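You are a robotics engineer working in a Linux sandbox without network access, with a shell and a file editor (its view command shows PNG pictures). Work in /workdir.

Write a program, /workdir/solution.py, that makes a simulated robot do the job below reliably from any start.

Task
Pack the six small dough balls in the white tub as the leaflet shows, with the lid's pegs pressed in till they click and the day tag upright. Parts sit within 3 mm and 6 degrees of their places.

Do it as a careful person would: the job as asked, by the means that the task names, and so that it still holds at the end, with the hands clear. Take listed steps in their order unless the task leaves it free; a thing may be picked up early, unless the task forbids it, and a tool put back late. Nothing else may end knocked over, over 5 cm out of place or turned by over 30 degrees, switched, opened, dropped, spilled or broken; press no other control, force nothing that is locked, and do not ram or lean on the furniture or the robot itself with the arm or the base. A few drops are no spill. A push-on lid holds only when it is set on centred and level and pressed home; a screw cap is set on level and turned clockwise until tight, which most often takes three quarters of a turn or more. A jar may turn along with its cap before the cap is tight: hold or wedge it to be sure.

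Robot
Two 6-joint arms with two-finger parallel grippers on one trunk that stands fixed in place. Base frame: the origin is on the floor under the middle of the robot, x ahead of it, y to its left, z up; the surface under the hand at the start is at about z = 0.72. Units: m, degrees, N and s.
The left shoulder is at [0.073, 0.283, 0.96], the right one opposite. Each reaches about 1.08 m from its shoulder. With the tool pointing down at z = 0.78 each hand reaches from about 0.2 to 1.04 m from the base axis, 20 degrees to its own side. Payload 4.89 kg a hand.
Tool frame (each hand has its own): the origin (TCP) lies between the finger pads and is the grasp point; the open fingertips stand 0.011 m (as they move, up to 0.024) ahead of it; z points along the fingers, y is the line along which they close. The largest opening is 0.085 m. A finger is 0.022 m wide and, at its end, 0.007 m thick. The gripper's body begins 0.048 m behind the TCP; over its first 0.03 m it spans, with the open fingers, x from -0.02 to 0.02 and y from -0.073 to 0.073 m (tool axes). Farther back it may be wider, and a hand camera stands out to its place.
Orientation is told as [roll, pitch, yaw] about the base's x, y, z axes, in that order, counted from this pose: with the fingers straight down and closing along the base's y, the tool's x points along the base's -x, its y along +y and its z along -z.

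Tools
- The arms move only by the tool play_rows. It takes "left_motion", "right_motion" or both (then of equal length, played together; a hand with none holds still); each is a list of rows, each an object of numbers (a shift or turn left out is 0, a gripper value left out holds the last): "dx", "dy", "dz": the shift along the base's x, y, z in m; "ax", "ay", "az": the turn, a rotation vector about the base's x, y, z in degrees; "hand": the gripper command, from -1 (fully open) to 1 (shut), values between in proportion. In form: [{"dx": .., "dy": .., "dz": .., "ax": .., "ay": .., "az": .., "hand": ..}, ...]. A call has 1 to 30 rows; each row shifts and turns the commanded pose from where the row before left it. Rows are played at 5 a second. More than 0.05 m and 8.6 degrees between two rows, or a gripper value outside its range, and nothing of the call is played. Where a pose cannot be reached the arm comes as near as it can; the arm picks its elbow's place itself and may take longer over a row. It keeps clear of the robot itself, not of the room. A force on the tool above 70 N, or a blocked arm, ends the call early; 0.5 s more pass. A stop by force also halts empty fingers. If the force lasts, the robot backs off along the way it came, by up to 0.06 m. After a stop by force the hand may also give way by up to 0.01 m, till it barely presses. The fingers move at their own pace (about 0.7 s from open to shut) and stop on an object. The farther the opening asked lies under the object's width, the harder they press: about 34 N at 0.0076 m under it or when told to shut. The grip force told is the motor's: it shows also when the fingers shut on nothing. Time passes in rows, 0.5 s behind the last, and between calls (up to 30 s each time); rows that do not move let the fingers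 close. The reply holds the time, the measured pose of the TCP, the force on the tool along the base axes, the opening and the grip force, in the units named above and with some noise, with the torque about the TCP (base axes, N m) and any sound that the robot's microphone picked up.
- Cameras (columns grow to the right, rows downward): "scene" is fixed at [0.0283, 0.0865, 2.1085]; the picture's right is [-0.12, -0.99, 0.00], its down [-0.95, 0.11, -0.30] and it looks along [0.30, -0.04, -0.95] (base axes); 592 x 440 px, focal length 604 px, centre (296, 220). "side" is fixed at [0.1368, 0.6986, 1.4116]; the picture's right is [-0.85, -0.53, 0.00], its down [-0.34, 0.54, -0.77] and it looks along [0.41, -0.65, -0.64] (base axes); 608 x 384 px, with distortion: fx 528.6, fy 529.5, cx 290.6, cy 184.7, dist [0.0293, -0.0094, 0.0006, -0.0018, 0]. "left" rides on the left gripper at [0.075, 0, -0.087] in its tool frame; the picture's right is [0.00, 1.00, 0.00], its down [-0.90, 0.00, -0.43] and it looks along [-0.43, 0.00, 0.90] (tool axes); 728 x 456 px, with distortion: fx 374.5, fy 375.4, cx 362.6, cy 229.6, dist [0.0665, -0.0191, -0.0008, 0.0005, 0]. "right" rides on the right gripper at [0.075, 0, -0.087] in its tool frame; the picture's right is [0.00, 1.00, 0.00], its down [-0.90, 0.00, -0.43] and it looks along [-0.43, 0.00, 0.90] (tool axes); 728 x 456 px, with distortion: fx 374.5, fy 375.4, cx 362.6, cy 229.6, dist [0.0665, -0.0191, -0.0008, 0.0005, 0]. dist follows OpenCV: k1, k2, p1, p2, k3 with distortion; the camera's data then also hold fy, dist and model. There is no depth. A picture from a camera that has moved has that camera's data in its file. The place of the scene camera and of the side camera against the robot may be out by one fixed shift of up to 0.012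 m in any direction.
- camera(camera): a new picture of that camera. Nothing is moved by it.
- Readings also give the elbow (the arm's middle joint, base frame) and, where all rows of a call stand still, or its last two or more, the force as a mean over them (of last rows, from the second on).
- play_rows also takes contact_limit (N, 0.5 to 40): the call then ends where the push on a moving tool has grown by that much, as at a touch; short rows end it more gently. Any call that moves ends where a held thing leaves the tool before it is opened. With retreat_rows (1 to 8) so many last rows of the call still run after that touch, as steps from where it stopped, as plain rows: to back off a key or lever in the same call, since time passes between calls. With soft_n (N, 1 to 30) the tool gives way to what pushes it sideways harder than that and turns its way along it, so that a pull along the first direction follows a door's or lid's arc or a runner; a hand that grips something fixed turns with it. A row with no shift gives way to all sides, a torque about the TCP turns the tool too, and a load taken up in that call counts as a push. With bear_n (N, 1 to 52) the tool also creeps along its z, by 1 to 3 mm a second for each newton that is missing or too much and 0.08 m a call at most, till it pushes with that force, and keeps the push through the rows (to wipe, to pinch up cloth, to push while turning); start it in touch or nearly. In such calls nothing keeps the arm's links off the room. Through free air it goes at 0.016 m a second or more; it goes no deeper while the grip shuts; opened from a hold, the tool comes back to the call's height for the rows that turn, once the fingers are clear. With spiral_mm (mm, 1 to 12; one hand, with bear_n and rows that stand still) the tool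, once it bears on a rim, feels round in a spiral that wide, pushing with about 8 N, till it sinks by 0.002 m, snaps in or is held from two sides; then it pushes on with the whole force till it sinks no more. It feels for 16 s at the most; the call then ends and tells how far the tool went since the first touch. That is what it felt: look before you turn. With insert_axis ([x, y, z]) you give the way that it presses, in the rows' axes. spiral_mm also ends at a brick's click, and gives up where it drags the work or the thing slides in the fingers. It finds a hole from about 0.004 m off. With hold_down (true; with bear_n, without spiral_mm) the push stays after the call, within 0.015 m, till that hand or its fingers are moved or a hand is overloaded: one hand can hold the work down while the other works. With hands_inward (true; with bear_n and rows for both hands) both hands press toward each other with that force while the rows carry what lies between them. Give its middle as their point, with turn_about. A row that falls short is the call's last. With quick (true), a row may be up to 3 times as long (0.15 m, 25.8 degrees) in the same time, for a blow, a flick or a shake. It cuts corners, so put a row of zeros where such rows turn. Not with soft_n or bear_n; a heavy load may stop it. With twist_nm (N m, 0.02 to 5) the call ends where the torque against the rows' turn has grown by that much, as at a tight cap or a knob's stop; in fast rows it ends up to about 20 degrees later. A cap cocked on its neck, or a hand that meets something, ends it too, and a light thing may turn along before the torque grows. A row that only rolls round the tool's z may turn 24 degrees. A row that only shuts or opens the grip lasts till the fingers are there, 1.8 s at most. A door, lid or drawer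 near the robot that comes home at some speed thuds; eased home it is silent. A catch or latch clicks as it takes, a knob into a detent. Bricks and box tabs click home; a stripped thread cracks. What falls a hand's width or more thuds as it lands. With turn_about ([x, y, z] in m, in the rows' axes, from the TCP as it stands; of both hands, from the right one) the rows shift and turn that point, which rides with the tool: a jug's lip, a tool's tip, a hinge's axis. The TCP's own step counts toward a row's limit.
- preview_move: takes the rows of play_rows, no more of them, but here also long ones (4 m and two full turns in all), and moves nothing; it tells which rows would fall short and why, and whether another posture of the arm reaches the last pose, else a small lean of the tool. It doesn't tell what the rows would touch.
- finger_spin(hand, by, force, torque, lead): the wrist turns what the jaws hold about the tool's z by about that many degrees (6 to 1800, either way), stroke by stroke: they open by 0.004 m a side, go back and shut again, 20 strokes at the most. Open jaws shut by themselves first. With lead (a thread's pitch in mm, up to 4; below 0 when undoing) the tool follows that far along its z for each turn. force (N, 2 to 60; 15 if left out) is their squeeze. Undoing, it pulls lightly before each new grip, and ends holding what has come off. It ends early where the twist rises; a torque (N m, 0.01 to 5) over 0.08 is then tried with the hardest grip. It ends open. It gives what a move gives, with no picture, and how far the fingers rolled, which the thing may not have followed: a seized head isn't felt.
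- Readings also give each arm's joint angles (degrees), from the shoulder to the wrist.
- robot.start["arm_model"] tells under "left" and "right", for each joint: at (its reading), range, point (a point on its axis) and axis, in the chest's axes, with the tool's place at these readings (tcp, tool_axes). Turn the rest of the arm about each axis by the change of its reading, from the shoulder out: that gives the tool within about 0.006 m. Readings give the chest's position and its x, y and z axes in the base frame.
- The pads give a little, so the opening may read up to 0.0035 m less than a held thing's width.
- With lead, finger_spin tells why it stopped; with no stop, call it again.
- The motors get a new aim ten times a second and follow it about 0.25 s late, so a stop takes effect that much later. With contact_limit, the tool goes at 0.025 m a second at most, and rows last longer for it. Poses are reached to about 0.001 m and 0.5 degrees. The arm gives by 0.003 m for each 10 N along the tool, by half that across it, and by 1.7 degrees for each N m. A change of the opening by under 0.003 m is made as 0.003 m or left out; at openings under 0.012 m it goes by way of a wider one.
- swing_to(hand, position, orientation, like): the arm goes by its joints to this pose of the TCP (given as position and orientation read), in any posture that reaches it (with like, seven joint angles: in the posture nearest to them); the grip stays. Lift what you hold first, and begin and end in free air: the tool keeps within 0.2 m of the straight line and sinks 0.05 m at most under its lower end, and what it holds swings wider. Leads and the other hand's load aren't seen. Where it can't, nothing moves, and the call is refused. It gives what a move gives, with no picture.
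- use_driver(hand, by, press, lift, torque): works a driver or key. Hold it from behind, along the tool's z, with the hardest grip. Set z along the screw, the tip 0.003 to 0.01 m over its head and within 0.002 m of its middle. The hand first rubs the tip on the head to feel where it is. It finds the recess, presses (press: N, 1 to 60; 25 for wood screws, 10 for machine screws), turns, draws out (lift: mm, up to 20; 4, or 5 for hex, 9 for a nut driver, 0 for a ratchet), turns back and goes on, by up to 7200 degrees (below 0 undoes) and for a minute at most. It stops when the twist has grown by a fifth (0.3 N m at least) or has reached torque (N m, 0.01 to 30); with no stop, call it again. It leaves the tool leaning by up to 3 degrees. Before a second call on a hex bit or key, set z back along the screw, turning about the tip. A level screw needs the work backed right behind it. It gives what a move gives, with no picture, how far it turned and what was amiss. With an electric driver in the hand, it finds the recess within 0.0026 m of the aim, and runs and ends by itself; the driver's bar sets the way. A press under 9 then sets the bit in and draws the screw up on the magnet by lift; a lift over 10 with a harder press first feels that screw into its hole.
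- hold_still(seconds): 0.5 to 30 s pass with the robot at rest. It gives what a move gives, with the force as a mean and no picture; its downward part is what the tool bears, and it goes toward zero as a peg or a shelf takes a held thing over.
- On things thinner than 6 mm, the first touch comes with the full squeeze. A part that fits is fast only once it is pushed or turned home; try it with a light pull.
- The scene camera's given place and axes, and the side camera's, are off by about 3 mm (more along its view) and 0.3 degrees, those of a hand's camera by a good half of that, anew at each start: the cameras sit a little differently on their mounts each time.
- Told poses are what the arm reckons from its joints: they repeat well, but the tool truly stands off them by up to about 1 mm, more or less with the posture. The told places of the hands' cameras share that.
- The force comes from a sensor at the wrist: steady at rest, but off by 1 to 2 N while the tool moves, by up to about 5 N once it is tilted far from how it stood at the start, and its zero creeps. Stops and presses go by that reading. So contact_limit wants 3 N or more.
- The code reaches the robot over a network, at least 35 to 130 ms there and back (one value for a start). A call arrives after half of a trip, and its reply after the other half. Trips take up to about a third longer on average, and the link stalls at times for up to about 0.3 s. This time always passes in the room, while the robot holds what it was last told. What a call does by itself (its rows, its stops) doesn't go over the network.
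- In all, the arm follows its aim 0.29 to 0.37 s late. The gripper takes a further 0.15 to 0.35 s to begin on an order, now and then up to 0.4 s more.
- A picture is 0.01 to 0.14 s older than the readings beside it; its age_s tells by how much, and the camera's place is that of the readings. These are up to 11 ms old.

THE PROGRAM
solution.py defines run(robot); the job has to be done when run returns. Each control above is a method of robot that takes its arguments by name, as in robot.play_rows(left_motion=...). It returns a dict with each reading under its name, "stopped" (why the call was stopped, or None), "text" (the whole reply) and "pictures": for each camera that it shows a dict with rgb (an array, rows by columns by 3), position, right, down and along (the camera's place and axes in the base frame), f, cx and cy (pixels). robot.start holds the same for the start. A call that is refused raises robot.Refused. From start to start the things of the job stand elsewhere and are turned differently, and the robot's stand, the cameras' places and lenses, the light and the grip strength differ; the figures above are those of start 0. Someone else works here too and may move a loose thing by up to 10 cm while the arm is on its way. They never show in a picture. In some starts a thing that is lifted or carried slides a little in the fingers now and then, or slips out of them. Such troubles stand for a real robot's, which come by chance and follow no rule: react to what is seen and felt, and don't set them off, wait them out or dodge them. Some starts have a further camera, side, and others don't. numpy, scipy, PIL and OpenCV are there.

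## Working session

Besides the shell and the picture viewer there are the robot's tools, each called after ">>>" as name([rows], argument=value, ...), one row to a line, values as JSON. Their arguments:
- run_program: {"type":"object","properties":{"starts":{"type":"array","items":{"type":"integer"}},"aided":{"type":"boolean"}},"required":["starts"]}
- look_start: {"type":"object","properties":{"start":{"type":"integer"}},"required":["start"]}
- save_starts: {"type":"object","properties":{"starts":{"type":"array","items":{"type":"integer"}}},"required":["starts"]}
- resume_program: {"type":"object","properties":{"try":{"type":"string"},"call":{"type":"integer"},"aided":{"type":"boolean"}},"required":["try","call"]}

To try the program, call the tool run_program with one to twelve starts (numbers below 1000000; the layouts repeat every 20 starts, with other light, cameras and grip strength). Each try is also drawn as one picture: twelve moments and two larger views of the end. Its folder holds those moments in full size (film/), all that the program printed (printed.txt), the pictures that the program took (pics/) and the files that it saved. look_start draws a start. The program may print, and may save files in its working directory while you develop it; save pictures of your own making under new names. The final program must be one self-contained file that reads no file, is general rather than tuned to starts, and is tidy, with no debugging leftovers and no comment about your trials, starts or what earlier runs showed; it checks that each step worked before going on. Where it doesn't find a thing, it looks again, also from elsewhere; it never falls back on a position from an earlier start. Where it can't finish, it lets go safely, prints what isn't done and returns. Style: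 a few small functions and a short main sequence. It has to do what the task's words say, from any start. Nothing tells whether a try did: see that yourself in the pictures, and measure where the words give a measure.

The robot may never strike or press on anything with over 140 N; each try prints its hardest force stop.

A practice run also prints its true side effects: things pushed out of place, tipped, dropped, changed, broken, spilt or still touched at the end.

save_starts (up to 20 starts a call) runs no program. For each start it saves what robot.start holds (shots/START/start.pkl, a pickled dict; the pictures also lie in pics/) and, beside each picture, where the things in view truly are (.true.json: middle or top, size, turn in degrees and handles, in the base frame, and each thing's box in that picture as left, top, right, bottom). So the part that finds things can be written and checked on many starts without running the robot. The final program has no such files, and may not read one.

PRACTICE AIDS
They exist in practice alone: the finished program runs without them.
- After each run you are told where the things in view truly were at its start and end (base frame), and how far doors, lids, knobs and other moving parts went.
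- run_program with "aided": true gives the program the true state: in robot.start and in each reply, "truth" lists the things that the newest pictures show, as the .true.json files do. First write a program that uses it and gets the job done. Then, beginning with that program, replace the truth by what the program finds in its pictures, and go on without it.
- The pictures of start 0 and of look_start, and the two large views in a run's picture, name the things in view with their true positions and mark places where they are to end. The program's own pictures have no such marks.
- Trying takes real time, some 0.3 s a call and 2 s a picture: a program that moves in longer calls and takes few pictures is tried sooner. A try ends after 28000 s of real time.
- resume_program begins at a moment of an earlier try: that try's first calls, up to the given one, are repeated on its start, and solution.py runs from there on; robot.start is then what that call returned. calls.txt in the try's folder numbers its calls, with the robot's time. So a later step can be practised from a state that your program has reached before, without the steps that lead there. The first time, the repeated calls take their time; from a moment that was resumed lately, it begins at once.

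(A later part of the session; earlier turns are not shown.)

```bash
cd /workdir && wc -l src/*.py && cat src/4_job.py
```

```text
  180 src/1_shapes.py
  310 src/2_vision.py
  133 src/3_arm.py
  750 src/4_job.py
   82 src/5_debug.py
 1455 total
# ---------------------------------------------------------------- how the parts are held

# hand: the hand's pose in the part's frame. width: the part's, between the pads.
# wide, tight, loose: the openings to come with, to hold and to let go.
# deeper: how much farther the fingers go if nothing stops them. risk: how much less sure it is.
Grip = namedtuple("Grip", "hand width wide tight loose deeper risk")


def grip_at(tips, width, risk=0, deeper=0, slack=12):
    """A firm grip, given by the pose of the fingertips in the part's frame."""
    risk += 3 * deeper + 5 * (12 - slack)
    return Grip(tips @ pose(z=fingertip(width)), width, width + slack, 0, width + 8, deeper, risk)


def by_faces(xs, z, leans):
    return [grip_at(pose(x, 0, z, 0, lean), 4, abs(x + 1) / 3) for x in xs for lean in leans]


def by_edges(xs):
    """Grips across a divider that lies flat or aslant."""
    return [grip_at(pose(x, 0, 17, 0, 0, slant - 90) @ pose(0, 0, -17 * sin - depth, spin),
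                    34 * np.sqrt(1 - sin ** 2) + 4 * sin, abs(x) / 4 + 1.5 * abs(slant), 6 - depth, slack)
            for x in xs for slant in (-36, -24, -12, 0, 12, 24, 36) for sin in [abs(np.sin(np.radians(slant)))]
            for depth in (6, 0) for spin in (0, 180) for slack in (12, 5)]


def by_sides(z, width):
    """Grips across a peg or tag that has fallen over."""
    return [grip_at(pose(0, 0, z, 90, lean) @ pose(0, 0, -depth, spin), width, 0, 6 - depth, slack)
            for lean in (60, 90, 110, 135) for depth in (6, 0) for spin in (0, 180) for slack in (12, 5)]


def one_end_first(length):
    """A divider's way past the rim: one end dips in and is laid against the wall, then the other follows."""
    slant = -np.degrees(14 / length)
    return [pose(2, 0, 61, 0, slant), pose(2, 0, 48, 0, slant), pose(-1.8, 0, 48, 0, slant),
            pose(-1.8, 0, 39), pose(-1, 0, 34), pose(-1, 0, -5)]


# rest: its height as it is laid out. sunk: how much of it its holder or seat hides. holder: what it stands in.
# way: the poses, counted from its place, by which it goes in. touch: the force that tells that it is blocked.
# push: the forces with which it is pressed in at the end of that way. weight: its most, in N.
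# caught: the height over its place up to which the tub keeps it from falling over.
# grips: those that can put it in its place. pickups: those after which the other hand has to take it over.
Part = namedtuple("Part", "shape rest sunk holder way touch push weight caught grips pickups")
RACK = [box(85, 22, (0, 0)), box((46, 64), 9, (12, 12)), box((-64, -46), 9, (12, 12))]
LONG_DIVIDER = Part(LONG, 6, -1, RACK, one_end_first(213), 8, (), 0.4, 15,
                    by_faces((0, -15, 15, -55, 55, -82, 82), 14, (0, -20, 20)),
                    by_edges((-90, -65, -45, -20, 20, 45, 65, 90)) + by_faces((-60, -20, 20, 60), 18, (135, 225)))
SHORT_DIVIDER = Part(SHORT, 6, -1, RACK, one_end_first(143), 8, (), 0.4, 15,
                     by_faces((-20, 20, -35, 35, -49, 49), 14, (0, -20, 20)),
                     by_edges((-58, -44, -28, 0, 28, 44, 58)) + by_faces((-50, -28, 28, 50), 18, (135, 225)))
DOUGH_BALL = Part(BALL, 4, -1, [box(45, 45, (0, 0))], [pose(z=55), pose(z=-0.5)], 4, (), 1, 12,
                  [Grip(pose(0, 0, 33, 45), 45, 64, 45, 54, 0, 0)], [])
TUB_LID = Part(LID, 0, 6.5, [], [pose(z=22), pose(z=-5)], 10, (), 3, 22, [grip_at(pose(z=14), 16)], [])
LOCKING_PEG = Part(PEG, 5, 15, [box(20, 20, (1, 1)), box(10, 10, (13, 13))], [pose(z=28), pose(z=19)],
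                   6, (32, 52), 0.2, 8,
                   [grip_at(pose(z=18.7), 18), grip_at(pose(-6, 0, 23.5, 0, 30), 18)], by_sides(2, 8.5))
DAY_TAG = Part(TAG, 5, 17, [box(26, 20, (1, 1)), box(24, 6, (13, 13))], [pose(z=28), pose(z=18)],
               6, (10,), 0.2, 10,
               [grip_at(pose(0, -4, 27, 90), 40), grip_at(pose(0, -9.5, 35.5, 90, 30), 40)], by_sides(11, 40))

# The leaflet's steps: each part and its place in the tub's frame.
STEPS = [(LONG_DIVIDER, pose(z=4)),
         *[(SHORT_DIVIDER, pose(x, 0, 4, 90)) for x in (36, -36)],
         *[(DOUGH_BALL, pose(x, y, 4)) for x in (72, 0, -72) for y in (37, -37)],
         (TUB_LID, pose(z=45)),
         *[(LOCKING_PEG, pose(x, 0, 40)) for x in (-HOLE_X, HOLE_X)],
         (DAY_TAG, pose(0, POCKET_Y, 10))]

# What the fingers have to keep clear of: the leaflet's slope behind the tub, and floor, pocket, walls, lugs and ribs.
LEAFLET = [box(310, (100 + 0.7 * z, 420), (z, z)) for z in range(10, 250, 10)]
ROUND_THE_TUB = [*LEAFLET, box(111, 76, (4, 4)), POCKET,
                 *[solid * (x, y, 1) for x in (1, -1) for y in (1, -1) for solid in (
                     box(111, (72, 76), (52, 52)), box((107, 111), 76, (52, 52)), box((111, 136), 16, (52, 52)),
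                     box((30, 42), (64, 72), (34, 34)), box((99, 107), 6, (34, 34)))]]


def twins(shape, step=90):
    """The turns of a part about its own upright that change nothing."""
    return [pose(yaw=yaw) for yaw in range(0, 360, shape.period or step)]


def as_seen(part, T=np.eye(4)):
    """The part's shape, less what a socket hides of it when it is upright."""
    return part.shape._replace(sunk=part.sunk) if tilt_of(T) < 8 else part.shape


def difference(shape, A, B):
    """How far any point of a part lies from itself in two poses."""
    points = np.vstack(shape.solids)
    return norm(put(A, points) - put(B, points), axis=1).max()


# ---------------------------------------------------------------- keeping track of the table

class Job:
    """The two arms and what they know of the table."""

    def __init__(self, robot):
        self.robot, reply = robot, dict(robot.start)
        self.arms = [Arm(robot, "right", reply), Arm(robot, "left", reply)]
        self.tub = pose(550, 0, TABLE)
        self.cover = TUB, pose()
        self.todo, self.seated, self.loose, self.fixtures = list(STEPS), [], [], []
        self.ball_fell = False

    @property
    def other(self):
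        return self.arms[self.arm is self.arms[0]]

    def parts(self):
        """The parts whose poses are known."""
        return [(part, self.tub @ place) for part, place in self.seated] + self.loose

    def arms_for(self, T):
        aside = T[1, 3] - self.tub[1, 3]
        return sorted(self.arms, key=lambda arm: -arm.sign * aside - 300 * (arm is self.arm) + 999 * bool(arm.load))

    def use(self, arm):
        self.arm = arm
        self.other.park()

    def views(self, options, arms=None, opening=85):
        """Pictures from the first set of poses that an arm reaches."""
        for arm in arms or self.arms_for(options[0][0]) if options else ():
            self.use(arm)
            for poses in (poses for poses in options if max(map(arm.strain, poses)) < 200 and arm.reaches(poses)):
                arm.travel(poses[0])
                if not arm.load:
                    arm.grip(opening)
                views = [arm.look()]
                for T in poses[1:]:
                    arm.go(T)
                    views.append(arm.look())
                return views
        return []

    def heights(self):
        """The map of the heights of what stands on the table."""
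        solids = self.fixtures + [put(self.tub, solid) for solid in ROUND_THE_TUB]
        solids += [put(T, solid) for part, T in self.parts() for solid in part.shape.solids]
        grid = np.full((1300, 1800), TABLE, np.float32)
        for solid in sorted(solids, key=lambda s: s[:, 2].max()):
            flat = solid[:, 1::-1] + (900, 0)
            cv2.fillConvexPoly(grid, flat[hull(flat)].round().astype(np.int32), solid[:, 2].max())
        return grid

    def prepare(self, views, shape):
        """Tell the views what can stand before this part, and leave out the known ones of its colour."""
        heights = self.heights()
        for view in views:
            view.heights, view.blind = heights, view.own
            for part, T in self.parts():
                if part.shape.colour is shape.colour:
                    view.hide(part.shape.solids, T, margin=2)


def viewpoint(point, height, yaw, angle, aside=0, lean=0):
    """The hand pose whose camera, height above the point, sees it at this angle from the vertical.

    With lean, all that is tipped away from the robot, which gives a near arm more room.
    """
    return pose(*point, 0, lean) @ pose(yaw=yaw) @ pose(75 - height * np.tan(np.radians(angle)), aside, height - 87.5)


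def settle(views, shape, T, reach):
    """Fit a part that may lie any way, though rather on one of its faces."""
    free = range(6) if shape.period else (X, Y, Z, PITCH, ROLL)
    T = fit(views, shape, right_way_up(views, shape, T), free, reach, pose(*bounds(shape)[0]))
    flat = on_its_face(shape, T)
    flat = fit(views, shape, flat, (X, Y, Z, YAW), 4, inv(flat) @ pose(*middle(shape, flat)))
    return right_way_up(views, shape, flat if score(views, shape, flat) > score(views, shape, T) - 0.04 else T)


def ball_side_up(views, T):
    """From above a ball looks alike either way up. If aslant, or level but high, it is taken to lie on its crown."""
    upright = fit(views, BALL, pose(*middle(BALL, T) - (0, 0, 17)), (X, Y, Z), 9)
    on_crown = abs(wrap(tilt_of(T), 180)) > 20 or upright[2, 3] > TABLE + DOUGH_BALL.rest + 1.5
    log("  side up", round(tilt_of(T)), round(upright[2, 3], 1))  #D
    return T if on_crown == (tilt_of(T) > 90) else moved(T, [ROLL], [180], pose(z=17))


def ranked(views, shape, poses):
    found = sorted(((score(views, shape, T), T) for T in poses), key=lambda c: -c[0])
    if found and found[0][0] > 0.25: log("  ranked", shape.name, *[f"{m:.2f}{six(T, 0)}" for i, (m, T) in enumerate(found[:12]) if m > 0.25 and all(apart(T, P) > 3 for _, P in found[:i])][:7])  #D
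    return found


def upright_ones(views, shape, rest, count):
    """Scores and poses of what looks like the part standing at this height, the best first."""
    seeds = [T for view in views[-2:] if count for T in likely_places(view, shape, pose(z=TABLE + rest), count)]
    return ranked(views, shape, [fit(views, shape, T, reach=16 if len(views) > 1 else 4) for T in seeds])


def fallen_ones(views, shape, spot, reach, guesses):
    """Scores and poses of what looks like the part lying any way within reach of a spot, the best first."""
    log("  fallen:")  #D
    poses = [settle(views, shape, T, 9) for T in likely_poses(views, shape, spot, reach, 10) + guesses]
    return ranked(views, shape, [T for T in poses if put(T, np.vstack(shape.solids))[:, 2].min() > TABLE - 4
                                 and (shape is not LID or tilt_of(T) < 90)])


def look_over(job, spot):
    """Three pictures of the table round a spot."""
    return job.views([[viewpoint((*spot, TABLE), 340, yaw, angle, aside, lean)
                       for angle, aside in ((28, 0), (12, -70), (12, 70))]
                      for yaw, lean in ((0, 0), (0, 15), (0, 30), (90, 0), (-90, 0))])


def places_to_look(job, shape, rest):
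    """The spots that the scene camera suggests, and then all over the table."""
    for arm in job.arms:
        arm.park()
    scene = View(job.robot.camera(camera="scene")["pictures"]["scene"])
    if shape is not job.cover[0]:
        job.prepare([scene], shape)
    yield from [T[:2, 3] for _, T in upright_ones([scene], shape, rest, 8) if apart(T, job.tub) < WORK_AREA][:2]
    yield from sorted(itertools.product((300, 480, 660), (-300, 0, 300)), key=lambda p: norm(p - job.tub[:2, 3]))


def track_tub(job, views, search=False):
    """Bring the tub's pose up to date from pictures. Tells whether they show it."""
    shape, place = job.cover
    T = fit(views, shape, job.tub @ place, reach=9)
    value, T = max([(score(views, shape, T), T), *upright_ones(views, shape, place[2, 3], 3 * search)],
                   key=lambda c: c[0])
    log("  tub", numbers(inv(job.tub @ place) @ T)[[0, 1, 3]].round(2), round(value, 2)); rec("tub", views, shape, job.tub @ place)  #D
    if value > 0.5:
        job.tub = min((T @ twin @ inv(place) for twin in twins(shape)),
                      key=lambda P: abs(wrap(yaw_of(P) - yaw_of(job.tub))))
    return value > 0.5


def find_tub(job, *first):
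    for spot in itertools.chain(first, places_to_look(job, job.cover[0], job.cover[1][2, 3])):
        if (views := look_over(job, spot)) and track_tub(job, views, search=True):
            return
    raise Failed("the tub is not to be seen")


def check_tub(job, yaw):
    """Have the working arm measure the tub from above."""
    views = job.views([[viewpoint(put(job.tub, np.array([0, 0, 52])), 260, way, 26 if abs(way) > 50 else 20)]
                       for way in (yaw, 0)], [job.arm])
    if not (views and track_tub(job, views)):
        raise Failed("the tub is not where it was")


def calibrate_camera(job, arm):
    """Learn from the tub how a hand's camera sits, and its colour cast."""
    for _ in range(3):
        over = [pose(*job.tub[:2, 3], TABLE + height, yaw) @ pose(x, y) for height, yaw, x, y in
                [(190, 0, 0, 0), (150, -90, 0, 0), (130, 0, 20, 50), (130, 0, 20, -50), (150, 90, 0, 0)]]
        if not (views := job.views([over, over[:4], over[:1] + over[2:4]], [arm])):
            return
        fix, T = calibrate(views, TUB, job.tub)
        log("calibrated", arm.side, six(fix, 2), six(T, 2), white_gains(views, T), [round(match(view, TUB, T), 2) for view in views])  #D
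        if min(match(view, TUB, T) for view in views) > 0.2:
            arm.fix, arm.gains, job.tub = fix, arm.gains * white_gains(views, T), T
            return
        find_tub(job, job.tub[:2, 3])


def survey(job, wanted, spot):
    """Note the parts that stand round a spot, and a wanted one that has fallen there."""
    views = look_over(job, spot)
    if not views:
        return
    log(" SURVEY", wanted.shape.name, np.round(spot))  #D
    job.loose = [(part, T) for part, T in job.loose if norm(T[:2, 3] - spot) > 170]
    for part in (TUB_LID, LONG_DIVIDER, SHORT_DIVIDER, DOUGH_BALL, LOCKING_PEG, DAY_TAG):
        job.prepare(views, part.shape)
        missing = sum(p is part for p, _ in job.todo) - sum(p is part for p, _ in job.loose)
        rec("upright", views, as_seen(part), part.rest, missing, spot) if missing > 0 else None  #D
        for value, T in upright_ones(views, as_seen(part), part.rest, missing + 2) if missing > 0 else ():
            if value > 0.5 and norm(T[:2, 3] - spot) < 230 and all(apart(T, P) > 25 for p, P in job.loose if p is part):
                job.loose.append((part, T))
                if apart(T, job.tub) > 110:
                    job.fixtures += [put(T, solid) for solid in part.holder]
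    job.loose.sort(key=lambda known: norm(known[1][:2, 3] - spot))
    job.prepare(views, wanted.shape)
    places = [job.tub @ place for part, place in job.todo if part is wanted]
    if len(places) > sum(part is wanted for part, _ in job.loose):
< truncated lines 293-435 >
... seat = seat_for(job, part, place, grip, heights) if is_final(part, grip) else (100, None)
            strain += arm.strain(hand) + risk + 30 * (clearance(roomy, hand, grip.wide, grip.width) < -0.8)
            if strain < 500:
                options.append((strain, grip, P, seat))
        log("  options", arm.side, len(options), *[f"{o[0]:.0f}{six(o[1].hand, 0)}" for o in sorted(options, key=lambda o: o[0])[:2]])  #D
        for _, grip, P, seat in sorted(options, key=lambda option: option[0])[:40]:
            then = [job.tub @ seat @ grip.hand] if is_final(part, grip) else [
                hand for _, hand, _ in handovers(job, part, inv(grip.hand), grip, arm)[:1]]
            if then and arm.reaches([P @ grip.hand @ pose(z=50), P @ grip.hand, *then]):
                return grip, P, yaw_of(then[0])
    return None


def plan_drag(job, part, T):
    """The shortest level shift after which there is room for a grip, and the hand pose on the part that makes it."""
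    heights, points = job.heights(), put(T, scatter(part.shape, 200))
    roomy, size = with_margin(heights), bounds(part.shape)[1]
    along = T[:3, size.argmax()] * (1, 1, 0)
    heading = np.degrees(np.arctan2(along[1], along[0]))
    hands = [pose(*middle(part.shape, T) + share * size.max() * along, wrap(heading + turn)) @ pose(z=fingertip(0))
             for share in (0, 0.15, -0.15, 0.3, -0.3) for turn in (90, -90, 0, 180)]
    for distance, turn in itertools.product((15, 30, 45, 60, 80, 110), range(0, 360, 30)):
        path = np.linspace(0, distance * pose(yaw=heading + turn)[:3, 0], distance // 3)
        blocked, shift = above(heights, points + path[:, None]) < -3, pose(*path[-1])
        if (blocked.any(0) & ~blocked[0]).sum() > 4 or not any(ways_to_take(job, part, shift @ T, roomy)):
            continue
        free = [hand for hand in hands if all(clearance(heights, pose(*by) @ hand, 0) > 0 for by in path)]
        for arm, hand in itertools.product(job.arms_for(T), free):
            if arm.strain(hand) < 30:
                job.use(arm)
                if arm.reaches([hand, shift @ hand]):
                    return shift, hand
    return None


# ---------------------------------------------------------------- handling

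def clear_of_all(job, hand):
    """The working hand's pose, raised or lowered so that its load passes over the tub."""
    shape, place = job.cover
    lowest = put(hand @ job.arm.load.held, np.vstack(job.arm.load.part.shape.solids))[:, 2].min()
    return raised(hand, put(job.tub @ place, np.vstack(shape.solids))[:, 2].max() + 20 - lowest)


def release(arm):
    """Let the load go, and draw the hand back."""
    opening, arm.load = arm.load.grip.loose, None
    arm.grip(opening)
    arm.go(arm.pose @ pose(z=45), step=10)


def lift(job, tare):
    """Raise the load clear of the tub. If something heavier comes up with it, put it back."""
    arm, start = job.arm, job.arm.pose
    arm.go(raised(start, 20), step=8)
    log("    weight", round(arm.weight() - tare, 1), arm.load.part.shape.name)  #D
    if arm.weight() - tare > arm.load.part.weight + 2.2:
        arm.move(raised(start, -5), step=3, contact_limit=10)
        release(arm)
        raise Failed("it is stuck")
    arm.go(clear_of_all(job, arm.pose), step=15)


def pick(job, part, T, grip):
    """Take the part up, after a last look from just above it."""
    arm, shape = job.arm, as_seen(part, T)
    arm.travel(T @ grip.hand @ pose(z=50))
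    arm.grip(85)
    view = arm.look()
    job.prepare([view], shape)
    rec("last", [view], shape, T, grip.hand)  #D
    seen = fit([view], shape, T, (Y, YAW) if bounds(shape)[1][0] > 100 else (X, Y), 9, grip.hand)
    log("  last look", six(inv(T @ grip.hand) @ seen @ grip.hand), round(match(view, shape, seen), 2), round(filled(view, shape, seen), 2), truth(shape, seen))  #D
    if filled(view, shape, seen) < 0.5:
        raise Failed("it is not where it was")
    hand = seen @ grip.hand
    arm.grip(grip.wide)
    tare = arm.weight()
    end = hand @ pose(z=-0.7 - grip.deeper)
    arm.feel([hand @ pose(z=22), end], min(part.touch, 5))
    if arm.distance_to(end) > grip.deeper + 3.5:
        job.fixtures += [put(arm.pose, solid[solid[:, 2] < 0]) for solid in gripper(grip.wide)[::3]]
        raise Failed("something is in the fingers' way")
    for opening in range(grip.tight, max(grip.tight - 13, -1), -3):
        arm.grip(opening)
        if arm.reading("grip_force") > 1:
            break
    log("  gripped", arm.opening, round(arm.gap, 1), arm.reading("grip_force"), arm.reading("force")); grasped(arm)  #D
    offset = numbers(inv(hand) @ arm.pose)
    arm.load = Load(part, grip, inv(grip.hand @ pose(offset[X], 0, offset[Z])), seen)
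    arm.check_hold()
    lift(job, tare)


def measure_load(job, side_view, doubt):
    """Measure the load's pose in the working hand afresh, and take it if it is off by more than the doubt."""
    arm, (part, _, held, _) = job.arm, job.arm.load
    views = [arm.look(at_load=True), side_view]
    hand, shape, pads = views[0].hand, part.shape, inv(held) @ pose(z=-15)
    job.prepare(views[:1], shape)
    side = put(inv(hand), side_view.T[:3, 3])[1]
    side_view.hide([solid for solid in gripper(arm.gap) if solid[:, 1].mean() * side > 0], hand, margin=3)
    rec("slide", views, shape, hand, held)  #D
    guesses = [moved(hand @ held, (Z, PITCH), by, pads) for by in itertools.product((0, -10), (0, -12, 12))]
    value, seen = ranked(views[1:], shape, [fit(views[1:], shape, T, (X, Z, PITCH), 12, pads) for T in guesses])[0]
    seen = fit(views, shape, seen, (X, Z, PITCH), 2.5, pads)
    log("  in hand", round(difference(shape, seen, hand @ held), 1), (inv(hand) @ np.r_[middle(shape, seen) - middle(shape, hand @ held), 0])[:3].round(1), numbers(inv(hand) @ seen @ inv(held))[4].round(1), round(value, 2), inhand(arm, shape, held))  #D
    if value > 0.4 and difference(shape, seen, hand @ held) > doubt:
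        arm.load = arm.load._replace(held=inv(hand) @ seen)


def check_slide(job):
    """Show the load to the other hand's camera, which looks at it level, to see whether it has slid."""
    arm, other = job.arm, job.other
    arm.travel(pose(*job.tub[:2, 3], TABLE + 180, 0, numbers(arm.pose)[PITCH]))
    point = middle(arm.load.part.shape, arm.pose @ arm.load.held)
    beside = pose(*point, -90 * other.sign) @ pose(-150, 0, 54, 0, -65)
    if other.reaches([beside]):
        other.grip(85)
        other.travel(beside)
        view = other.look()
        other.go(other.home)
        measure_load(job, view, 2)


def hand_over(job):
    """Pass the load to the other hand, which takes it so that it can put it in its place."""
    giver, taker = job.arm, job.other
    part, old, held, origin = giver.load
    for T, hand, grip in handovers(job, part, held, old, giver)[:8]:
        if giver.reaches([hand]):
            giver.travel(hand)
            if taker.reaches([T @ grip.hand @ pose(z=70), T @ grip.hand]):
                break
    else:
        raise Failed("the hands can't meet")
    taker.travel(T @ grip.hand @ pose(z=70))
    taker.grip(85)
    measure_load(job, taker.look(), 0)
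    T = giver.pose @ giver.load.held @ inv(hand @ held) @ T
    taker.grip(grip.wide + 4)
    taker.feel([T @ grip.hand @ pose(z=25), T @ grip.hand], 5)
    if taker.distance_to(T @ grip.hand) > 3.5:
        raise Failed("the other hand can't get at it")
    taker.grip(grip.tight)
    if not taker.holds():
        raise Failed("the other hand has missed it")
    taker.load = Load(part, grip, inv(grip.hand), pose(*middle(part.shape, origin)[:2], TABLE, yaw_of(T)))
    release(giver)
    giver.go(giver.pose @ pose(z=20))
    job.use(taker)


def put_in(job, place):
    """Carry the load to its place, lower it in and let go. Tells whether it clicked."""
    arm, (part, grip, _, _) = job.arm, job.arm.load
    _, seat = seat_for(job, part, place, grip, job.heights())
    for attempt in range(3):
        practice_drop(job, clear_of_all(job, job.tub @ seat @ part.way[0] @ inv(arm.load.held)))  #D
        arm.go(clear_of_all(job, job.tub @ seat @ part.way[0] @ inv(arm.load.held)))
        if attempt or part is not TUB_LID and match(arm.look(), job.cover[0], job.tub @ job.cover[1]) < 0.3:
            check_tub(job, yaw_of(arm.pose))
        home, *way = [job.tub @ seat @ T @ inv(arm.load.held) for T in (pose(), *part.way)]
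        arm.go(clear_of_all(job, way[0]))
        tare = arm.weight()
        arm.feel(way, part.touch)
        clicked = arm.press(part.push)
        log("    depth", (arm.pose - home)[:3, 3].round(1), clicked)  #D
        if clicked or -3.3 < (arm.pose - home)[2, 3] < part.caught:
            release(arm)
            return clicked
        lift(job, tare)
        check_slide(job)
    raise Failed("it doesn't go in")


def coax(job, T, place):
    """Nudge a ball to the middle of its cell, with a light pinch along each diagonal."""
    arm = job.arm
    check_tub(job, 0)
    hands = [job.tub @ place @ pose(yaw=yaw) for yaw in (45, 135)]
    for off, hand in sorted(((abs(put(inv(H), middle(BALL, T))[1]), H) for H in hands), key=lambda c: -c[0]):
        height, pinch = (np.interp(off, (0, 3, 6, 12), by) for by in ((36, 42, 46, 50), (46, 44, 41, 36)))
        arm.grip(53)
        arm.go(raised(hand, 80))
        arm.feel([raised(hand, 70), raised(hand, height)], 3)
        arm.grip(pinch)
        log("    coax", round(off, 1), arm.reading("grip_force"), arm.reading("force"))  #D
        arm.grip(53)
        arm.go(raised(hand, 80), step=10)


def drag(job, shift, hand):
    """Press the shut fingers on a fallen part and draw it along."""
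    arm = job.arm
    arm.grip(0)
    arm.travel(raised(hand, 60))
    arm.feel([raised(hand, 25), raised(hand, -2)], 4)
    arm.move(shift @ arm.pose, step=5, bear_n=5)
    log("  dragged", six(shift), six(arm.pose), arm.reading("force"))  #D
    arm.go(raised(arm.pose, 60), step=15)
    return shift


def let_go(job):
    """Set down what a hand still holds where it was taken from, and draw the hands back."""
    for arm in sorted(job.arms, key=lambda arm: bool(arm.load)):
        if arm.load and arm.holds():
            job.use(arm)
            down = arm.load.origin @ inv(arm.load.held)
            arm.move(*route(arm.pose, raised(down, 30)))
            arm.move(down, step=1.8, contact_limit=4)
            job.loose.append((arm.load.part, arm.load.origin))
        arm.load = None
        if apart(arm.pose, arm.home) > 10:
            arm.grip(min(max(arm.opening, arm.gap + 8), 85))
            arm.move(arm.pose @ pose(z=50), step=15)


def sits(part, T, place):
    """Whether a part's pose is that of its place. All but the balls are held sideways once they are down."""
    shift = middle(part.shape, T - place) @ place[:3, :3]
    off = norm(shift * (1 if part is DOUGH_BALL else (0.3, 0.7, 1.1)))
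    turns = [norm(turn_of(inv(place @ twin) @ T)) for twin in twins(part.shape)] if part.shape.period else [tilt_of(T)]
    log("  SITS?", (put(inv(place), middle(part.shape, T)) - bounds(part.shape)[0]).round(1), round(min(turns), 1)) if off < 20 else None  #D
    return off < 2.6 and min(turns) < 6


def carry(job, part, place, grip, T, yaw):
    """Take the part and put it in a place, which is measured by the arm that does so. Tells whether it clicked."""
    if is_final(part, grip) and not hides_tub(part, T):
        check_tub(job, yaw)
    pick(job, part, T, grip)
    if not is_final(part, grip):
        hand_over(job)
        check_tub(job, 0)
    return put_in(job, place)


def hides_tub(part, T):
    return part is TUB_LID and middle(LID, T)[2] > TABLE + 20


def bring(job, part, T, place):
    """Move a part from its pose T to a place, or else to where it is easier to take. Returns its pose as then seen."""
    off = middle(part.shape, T - job.tub @ place)
    in_cell = part is DOUGH_BALL and norm(off[:2]) < 35 and off[2] < 17
    if (not in_cell or tilt_of(T) > 90) and (choice := plan(job, part, T, place)):
        clicked = carry(job, part, place, *choice)
        return job.tub @ place if clicked else inspect(job, part, job.tub @ place)
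    if in_cell:
        coax(job, T, place)
        return inspect(job, part, job.tub @ place)
    if tilt_of(T) > 20 and (choice := plan_drag(job, part, T)):
        return inspect(job, part, drag(job, *choice) @ T)
    log("NOROOM", six(T, 0))  #D
    job.loose.append((part, T))
    return find(job, part)


def look_again(job, part):
    """After a mishap: empty the hands, and see afresh where the tub (unless the lid hides it) and the part are."""
    spot = job.arm.pose[:2, 3]
    job.ball_fell |= part is DOUGH_BALL
    let_go(job)
    if part is TUB_LID:
        track_tub(job, look_over(job, job.tub[:2, 3]), search=True)
    else:
        find_tub(job, job.tub[:2, 3])
    survey(job, part, spot)
    return find(job, part)


def do_step(job):
    """Bring the next part to its place, and see that it sits there."""
    part = job.todo[0][0]
    T = first = find(job, part)
    for _ in range(ROUNDS):
        free = [number for number, (p, _) in enumerate(job.todo) if p is part]
        number = min(free, key=lambda n: min(norm(middle(part.shape, job.tub @ job.todo[n][1] - T)[:2]), 35))
        place = job.todo[number][1]
        if sits(part, T, job.tub @ place):
            job.seated.append(job.todo.pop(number))
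            if part is TUB_LID:
                job.cover = as_seen(part), place
            return
        try:
            if (T := bring(job, part, T, inv(job.tub) @ first if hides_tub(part, T) else place)) is None:
                raise Failed("it is not where it should be")
        except Failed as trouble:
            print(f"{part.shape.name}: {trouble}; looking again")
            log("FAILED", trouble, six(job.arm.pose, 0), job.arm.reply["clock"], since(job.arm))  #D
            T = look_again(job, part)
    raise Failed(f"the {part.shape.name} doesn't get to its place")


def recheck_balls(job):
    """A ball that fell may have pushed others aside: have them all seen to once more."""
    balls = [step for step in job.seated if step[0] is DOUGH_BALL]
    job.seated = [step for step in job.seated if step[0] is not DOUGH_BALL]
    job.todo[:0] = balls
    job.loose[:0] = [(part, job.tub @ place) for part, place in balls]
    for _ in balls:
        do_step(job)


def run(robot):
    job = Job(robot)
    try:
        find_tub(job)
        for arm in (job.other, job.arm):
            calibrate_camera(job, arm)
        while job.todo:
            if job.ball_fell and job.todo[0][0] is TUB_LID:
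                recheck_balls(job)
            log("STEP", job.todo[0][0].shape.name, job.arm.reply["clock"]); keep(job)  #D
            do_step(job)
        print("The tub is packed.")
    except (Failed, robot.Refused) as trouble:
        print(f"Stopped: {trouble}. Not in place:", ", ".join(part.shape.name for part, _ in job.todo))
        let_go(job)
    for arm in job.arms:
        arm.park()
```

```bash
cd /workdir && cat src/3_arm.py && cat src/5_debug.py && cat build.sh prac.sh lg.sh
```

```text
# ---------------------------------------------------------------- moving

def rows_along(poses, step, turn):
    """Rows that lead straight from pose to pose."""
    path = poses[:1]
    for a, b in zip(map(numbers, poses), map(numbers, poses[1:])):
        count = int(max(norm(b[:3] - a[:3]) / step, abs(b[3:] - a[3:]).sum() / turn)) + 1
        path += [pose(*p) for p in np.linspace(a, b, count + 1)[1:]]
    return [dict(zip(("dx", "dy", "dz", "ax", "ay", "az"), np.r_[(Q - P)[:3, 3] / 1000, turn_of(Q @ inv(P))].tolist()))
            for P, Q in zip(path, path[1:])]


def route(start, goal):
    """The corners of a way to the goal that leads over everything on the table."""
    level = max(TABLE + 130, min(start[2, 3], goal[2, 3]))
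    return [raised(T, level - T[2, 3]) for T in (start, goal) if T[2, 3] < level - 1] + [goal]


# What a hand holds: the part, the grip, the part's pose in the hand, and where it can be set down again.
Load = namedtuple("Load", "part grip held origin")


class Arm:
    """One arm, its gripper and its camera. reply, the robot's latest, is shared with the other arm."""

    def __init__(self, robot, side, reply):
        self.robot, self.side, self.sign, self.reply = robot, side, 1 if side == "left" else -1, reply
        self.home = pose(430, 600 * self.sign, 1050)
        self.mount = inv(self.pose) @ camera_pose(robot.start["pictures"][side])
        self.fix, self.gains = np.eye(4), 1
        self.opening, self.load = 85, None

    def reading(self, name):
        return np.array(self.reply[f"{self.side}_{name}"])

    @property
    def pose(self):
        return pose(*self.reading("position") * 1000, *self.reading("orientation")[::-1])

    @property
    def gap(self):
        return float(self.reading("finger_gap")) * 1000

    def play(self, rows, **options):
        """Play rows. Tells whether they ran to their end."""
        self.reply.update(self.robot.play_rows(**{f"{self.side}_motion": rows}, **options))
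        if self.reply["stopped"] or "heard" in self.reply["text"] or "out of reach" in self.reply["text"]: log("    !", self.side, str(self.reply["stopped"])[11:70], [l[:100] for l in self.reply["text"].split("\n") if "heard" in l or "reach" in l], six(self.pose), self.reading("force"), round(self.gap, 1))  #D
        travelled(self)  #D
        return not self.reply["stopped"] and "out of reach" not in self.reply["text"]

    def move(self, *goals, step=35, **options):
        """Go straight through these poses. Tells whether the hand arrived."""
        rows = rows_along([self.pose, *goals], step, 8) + [{}]
        return all(self.play(rows[i:i + 30], **options) for i in range(0, len(rows), 30))

    def go(self, *goals, step=35):
        arrived = self.move(*goals, step=step)
        self.check_hold()
        if not arrived:
            raise Failed(f"the {self.side} arm was stopped on its way")

    def travel(self, goal):
        self.go(*route(self.pose, goal))

    def feel(self, way, touch):
        """Go through poses, the first in free air, till the force touch is felt."""
        self.go(way[0], step=12)
        self.move(*way, step=min(0.45 * touch, 3), contact_limit=touch)
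        log("    felt", six(self.pose), (self.pose - way[-1])[:3, 3].round(1), self.reading("force"))  #D
        self.check_hold()

    def press(self, forces):
        """Feel round for a hole, and push straight down into it, harder each time. Tells whether it clicked."""
        for force in forces:
            self.play([{}] * 5, bear_n=force, spiral_mm=4, insert_axis=[0, 0, -1])
            if "snap" in self.reply["text"]:
                return True
        return False

    def weight(self):
        self.reply.update(self.robot.hold_still(seconds=0.5))
        return -self.reading("force")[2]

    def distance_to(self, T):
        return norm((self.pose - T)[:3, 3])

    def strain(self, T):
        """How awkward a hand pose is for this arm."""
        x, y = put(T, np.array([0, 0, 250]))[:2] - (73, 283 * self.sign)
        twist = abs(yaw_of(T) - np.degrees(np.arctan2(y, x)))
        cramp = np.interp(np.hypot(x, y), (0, 230, 270), (500, 8, 0))
        return tilt_of(T) + 0.1 * twist + 3 * max(twist - 145, 0) + cramp

    def reaches(self, poses):
        path = [self.pose]
        for goal in poses:
            path += route(path[-1], goal)
        text = self.robot.preview_move(**{f"{self.side}_motion": rows_along(path, 500, 90)})["text"]
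        if "fall short" in text: log("    no reach", self.side, [six(p, 0) for p in poses], text[28:110])  #D
        return "fall short" not in text

    def park(self):
        if apart(self.pose, self.home) > 10:
            self.move(raised(self.pose, np.clip(self.home[2, 3] - self.pose[2, 3], 0, 120)))
            self.move(self.home)

    def grip(self, opening):
        if opening != self.opening:
            self.opening = opening
            rows = [{"hand": float(np.clip(1 - opening / 42.65, -1, 1))}, {}, {}]
            if not self.play(rows):
                self.play(rows)

    def holds(self):
        return self.gap > 2 and self.reading("grip_force") > 0.4

    def check_hold(self):
        if self.load and not (self.holds() and abs(self.gap - self.load.grip.width) < 3 + 0.25 * self.opening):
            raise Failed("it is not between the fingers")

    def look(self, at_load=False):
        """A picture, with the fingers and, unless it is looked at, their load left out."""
        reply = self.robot.camera(camera=self.side)
        view = View(reply["pictures"][self.side], self.fix, self.gains)
        note(view, reply, self)  #D
        view.hand = view.told @ inv(self.mount)
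        view.hide(gripper(self.gap), view.hand, margin=7)
        if self.load and not at_load:
            view.hide(self.load.part.shape.solids, view.hand @ self.load.held, margin=8)
        view.own = view.blind
        return view




import pickle, warnings, zlib, copy
warnings.simplefilter("ignore")
np.set_printoptions(suppress=True, precision=2, linewidth=200, legacy="1.25")
TRUTH = []
def log(*a):
    with open("log.txt", "a") as f: print(*a, file=f)
def six(T, n=1):
    v = numbers(T).round(n)
    return "[" + " ".join(f"{a:g}" for a in v + 0.0) + "]"
COUNT = [0]
def note(view, reply, arm):
    TRUTH[:] = reply.get("truth", [])
    COUNT[0] += 1
    view.meta = dict(n=COUNT[0], side=arm.side, gains=arm.gains, truth=list(TRUTH), gap=arm.gap)
def slim(a):
    if isinstance(a, View):
        d = {k: v for k, v in a.__dict__.items() if k not in ("rgb", "hsv", "images", "blind", "heights", "own")}
        d["own"] = zlib.compress(a.own.tobytes())
        d["blind"] = zlib.compress(a.blind.tobytes())
        d["heights"] = None if a.heights is None else zlib.compress(a.heights.tobytes(), 1)
        return ("view", d)
    if isinstance(a, Shape): return ("shape", a.name, a.sunk)
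    if isinstance(a, list): return [slim(b) for b in a]
    return a
def rec(kind, *args):
    with open("rec.pkl", "ab") as f: pickle.dump((kind, slim(list(args))), f)
def nearest(shape, T):
    c = middle(shape, T); key = {"tub": "dough tub"}.get(shape.name, shape.name)
    ts = [t for t in TRUTH if key in t["name"]]
    return (min(ts, key=lambda t: norm(np.array(t["centre"]) * 1000 - c)), c) if ts else (None, c)
def truth(shape, T):
    t, c = nearest(shape, T)
    return "" if t is None else f"| true-seen {(np.array(t['centre']) * 1000 - c).round(1)} tilt {t['tilt']}"
def inhand(arm, shape, held):
    t, c = nearest(shape, arm.pose @ held)
    return "" if t is None else f"| true in hand {((np.array(t['centre']) * 1000 - c) @ arm.pose[:3, :3]).round(1)} tilt {t['tilt']}"

class Primed:
    """A robot whose start holds readings and both hand pictures, also after a resume."""
    def __init__(self, robot):
        self.robot, self.start = robot, dict(robot.start)
        if not {"left", "right"} <= set(self.start.get("pictures") or ()):
            self.start = dict(robot.hold_still(seconds=0.5))
            self.start["pictures"] = {s: robot.camera(camera=s)["pictures"][s] for s in ("left", "right")}
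            COUNT[0] += 2
    def __getattr__(self, name): return getattr(self.robot, name)

def grasped(arm): arm.trip = [arm.reply["clock"], 0.0, arm.pose]
def travelled(arm):
    if getattr(arm, "trip", None):
        arm.trip[1] += arm.distance_to(arm.trip[2]); arm.trip[2] = arm.pose
def since(arm):
    return f"| since grasp {arm.reply['clock'] - arm.trip[0]:.1f} s {arm.trip[1]:.0f} mm" if getattr(arm, "trip", None) and arm.load else ""
PARTS = [LONG_DIVIDER, SHORT_DIVIDER, DOUGH_BALL, TUB_LID, LOCKING_PEG, DAY_TAG]
def keep(job):
    index = lambda items: [([p is part for p in PARTS].index(True), T) for part, T in items]
    state = dict(clock=job.arm.reply["clock"], tub=job.tub, cover=(job.cover[0].name, job.cover[1]), todo=index(job.todo), seated=index(job.seated),
                 loose=index(job.loose), fixtures=job.fixtures, cams=[(a.fix, a.gains) for a in job.arms], arm=job.arm.side, opening=[a.opening for a in job.arms])
    with open("states.pkl", "ab") as f: pickle.dump(state, f)
def restore(job, state):
    job.tub, job.cover, job.fixtures = state["tub"], ({"tub": TUB, "lid": as_seen(TUB_LID)}[state["cover"][0]], state["cover"][1]), state["fixtures"]
    job.todo, job.seated, job.loose = ([(PARTS[i], T) for i, T in state[k]] for k in ("todo", "seated", "loose"))
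    for a, (a.fix, a.gains), a.opening in zip(job.arms, state["cams"], state["opening"]): pass
    job.arm = job.arms[state["arm"] == "left"]
DROPS, DROPPED, DICE = {}, {}, []
def practice_drop(job, goal):
    arm, name = job.arm, job.arm.load.part.shape.name
    if not DICE: DICE.append(np.random.default_rng(int(abs(job.tub[0, 3] * 1000)) + DROPS.get("seed", 0)))
    chance, most = DROPS.get(name, (0, 0))
    key = (name, len(job.todo))
    if DROPPED.get(key, 0) >= most or DICE[0].random() > chance: return
    DROPPED[key] = DROPPED.get(key, 0) + 1
    rows = rows_along([arm.pose, goal], 35, 8)
    at = int(DICE[0].integers(0, len(rows)))
    rows = rows[:at + 4]
    arm.opening = min(arm.gap + 8, 85)
    rows[max(at - 1, 0)]["hand"] = float(1 - arm.opening / 42.65)
    arm.play(rows[:27] + [{}] * 3)
    log("PRACTICE DROP", name, at, six(inv(job.tub) @ arm.pose, 0))
    arm.check_hold()
#!/bin/bash
cd /workdir
if [ "$1" = final ]; then cat src/[1-4]*.py | grep -v '#D$' > solution.py; else cat src/[1-5]*.py > solution.py; fi
python -m pyflakes solution.py 2>/dev/null || python -c "import ast;ast.parse(open('solution.py').read())"
wc -l solution.py
#!/bin/bash
# ./prac.sh "step indices" "DROPS dict"
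cd /workdir; ./build.sh; printf '\nSTEPS[:] = [STEPS[i] for i in %s]\nDROPS.update(%s)\n' "$1" "$2" >> solution.py
#!/bin/bash
# ./lg.sh RUN_DIR [tail]
grep -v "ranked\|  tub \|no reach\|weight\|fallen:\|felt\|force on the tool changed\|calibrated" /workdir/runs/$1/log.txt | sed 's/true-seen/ts/; s/it is not between the fingers/not held/' | tail -${2:-60} | cut -c1-${3:-150}
```

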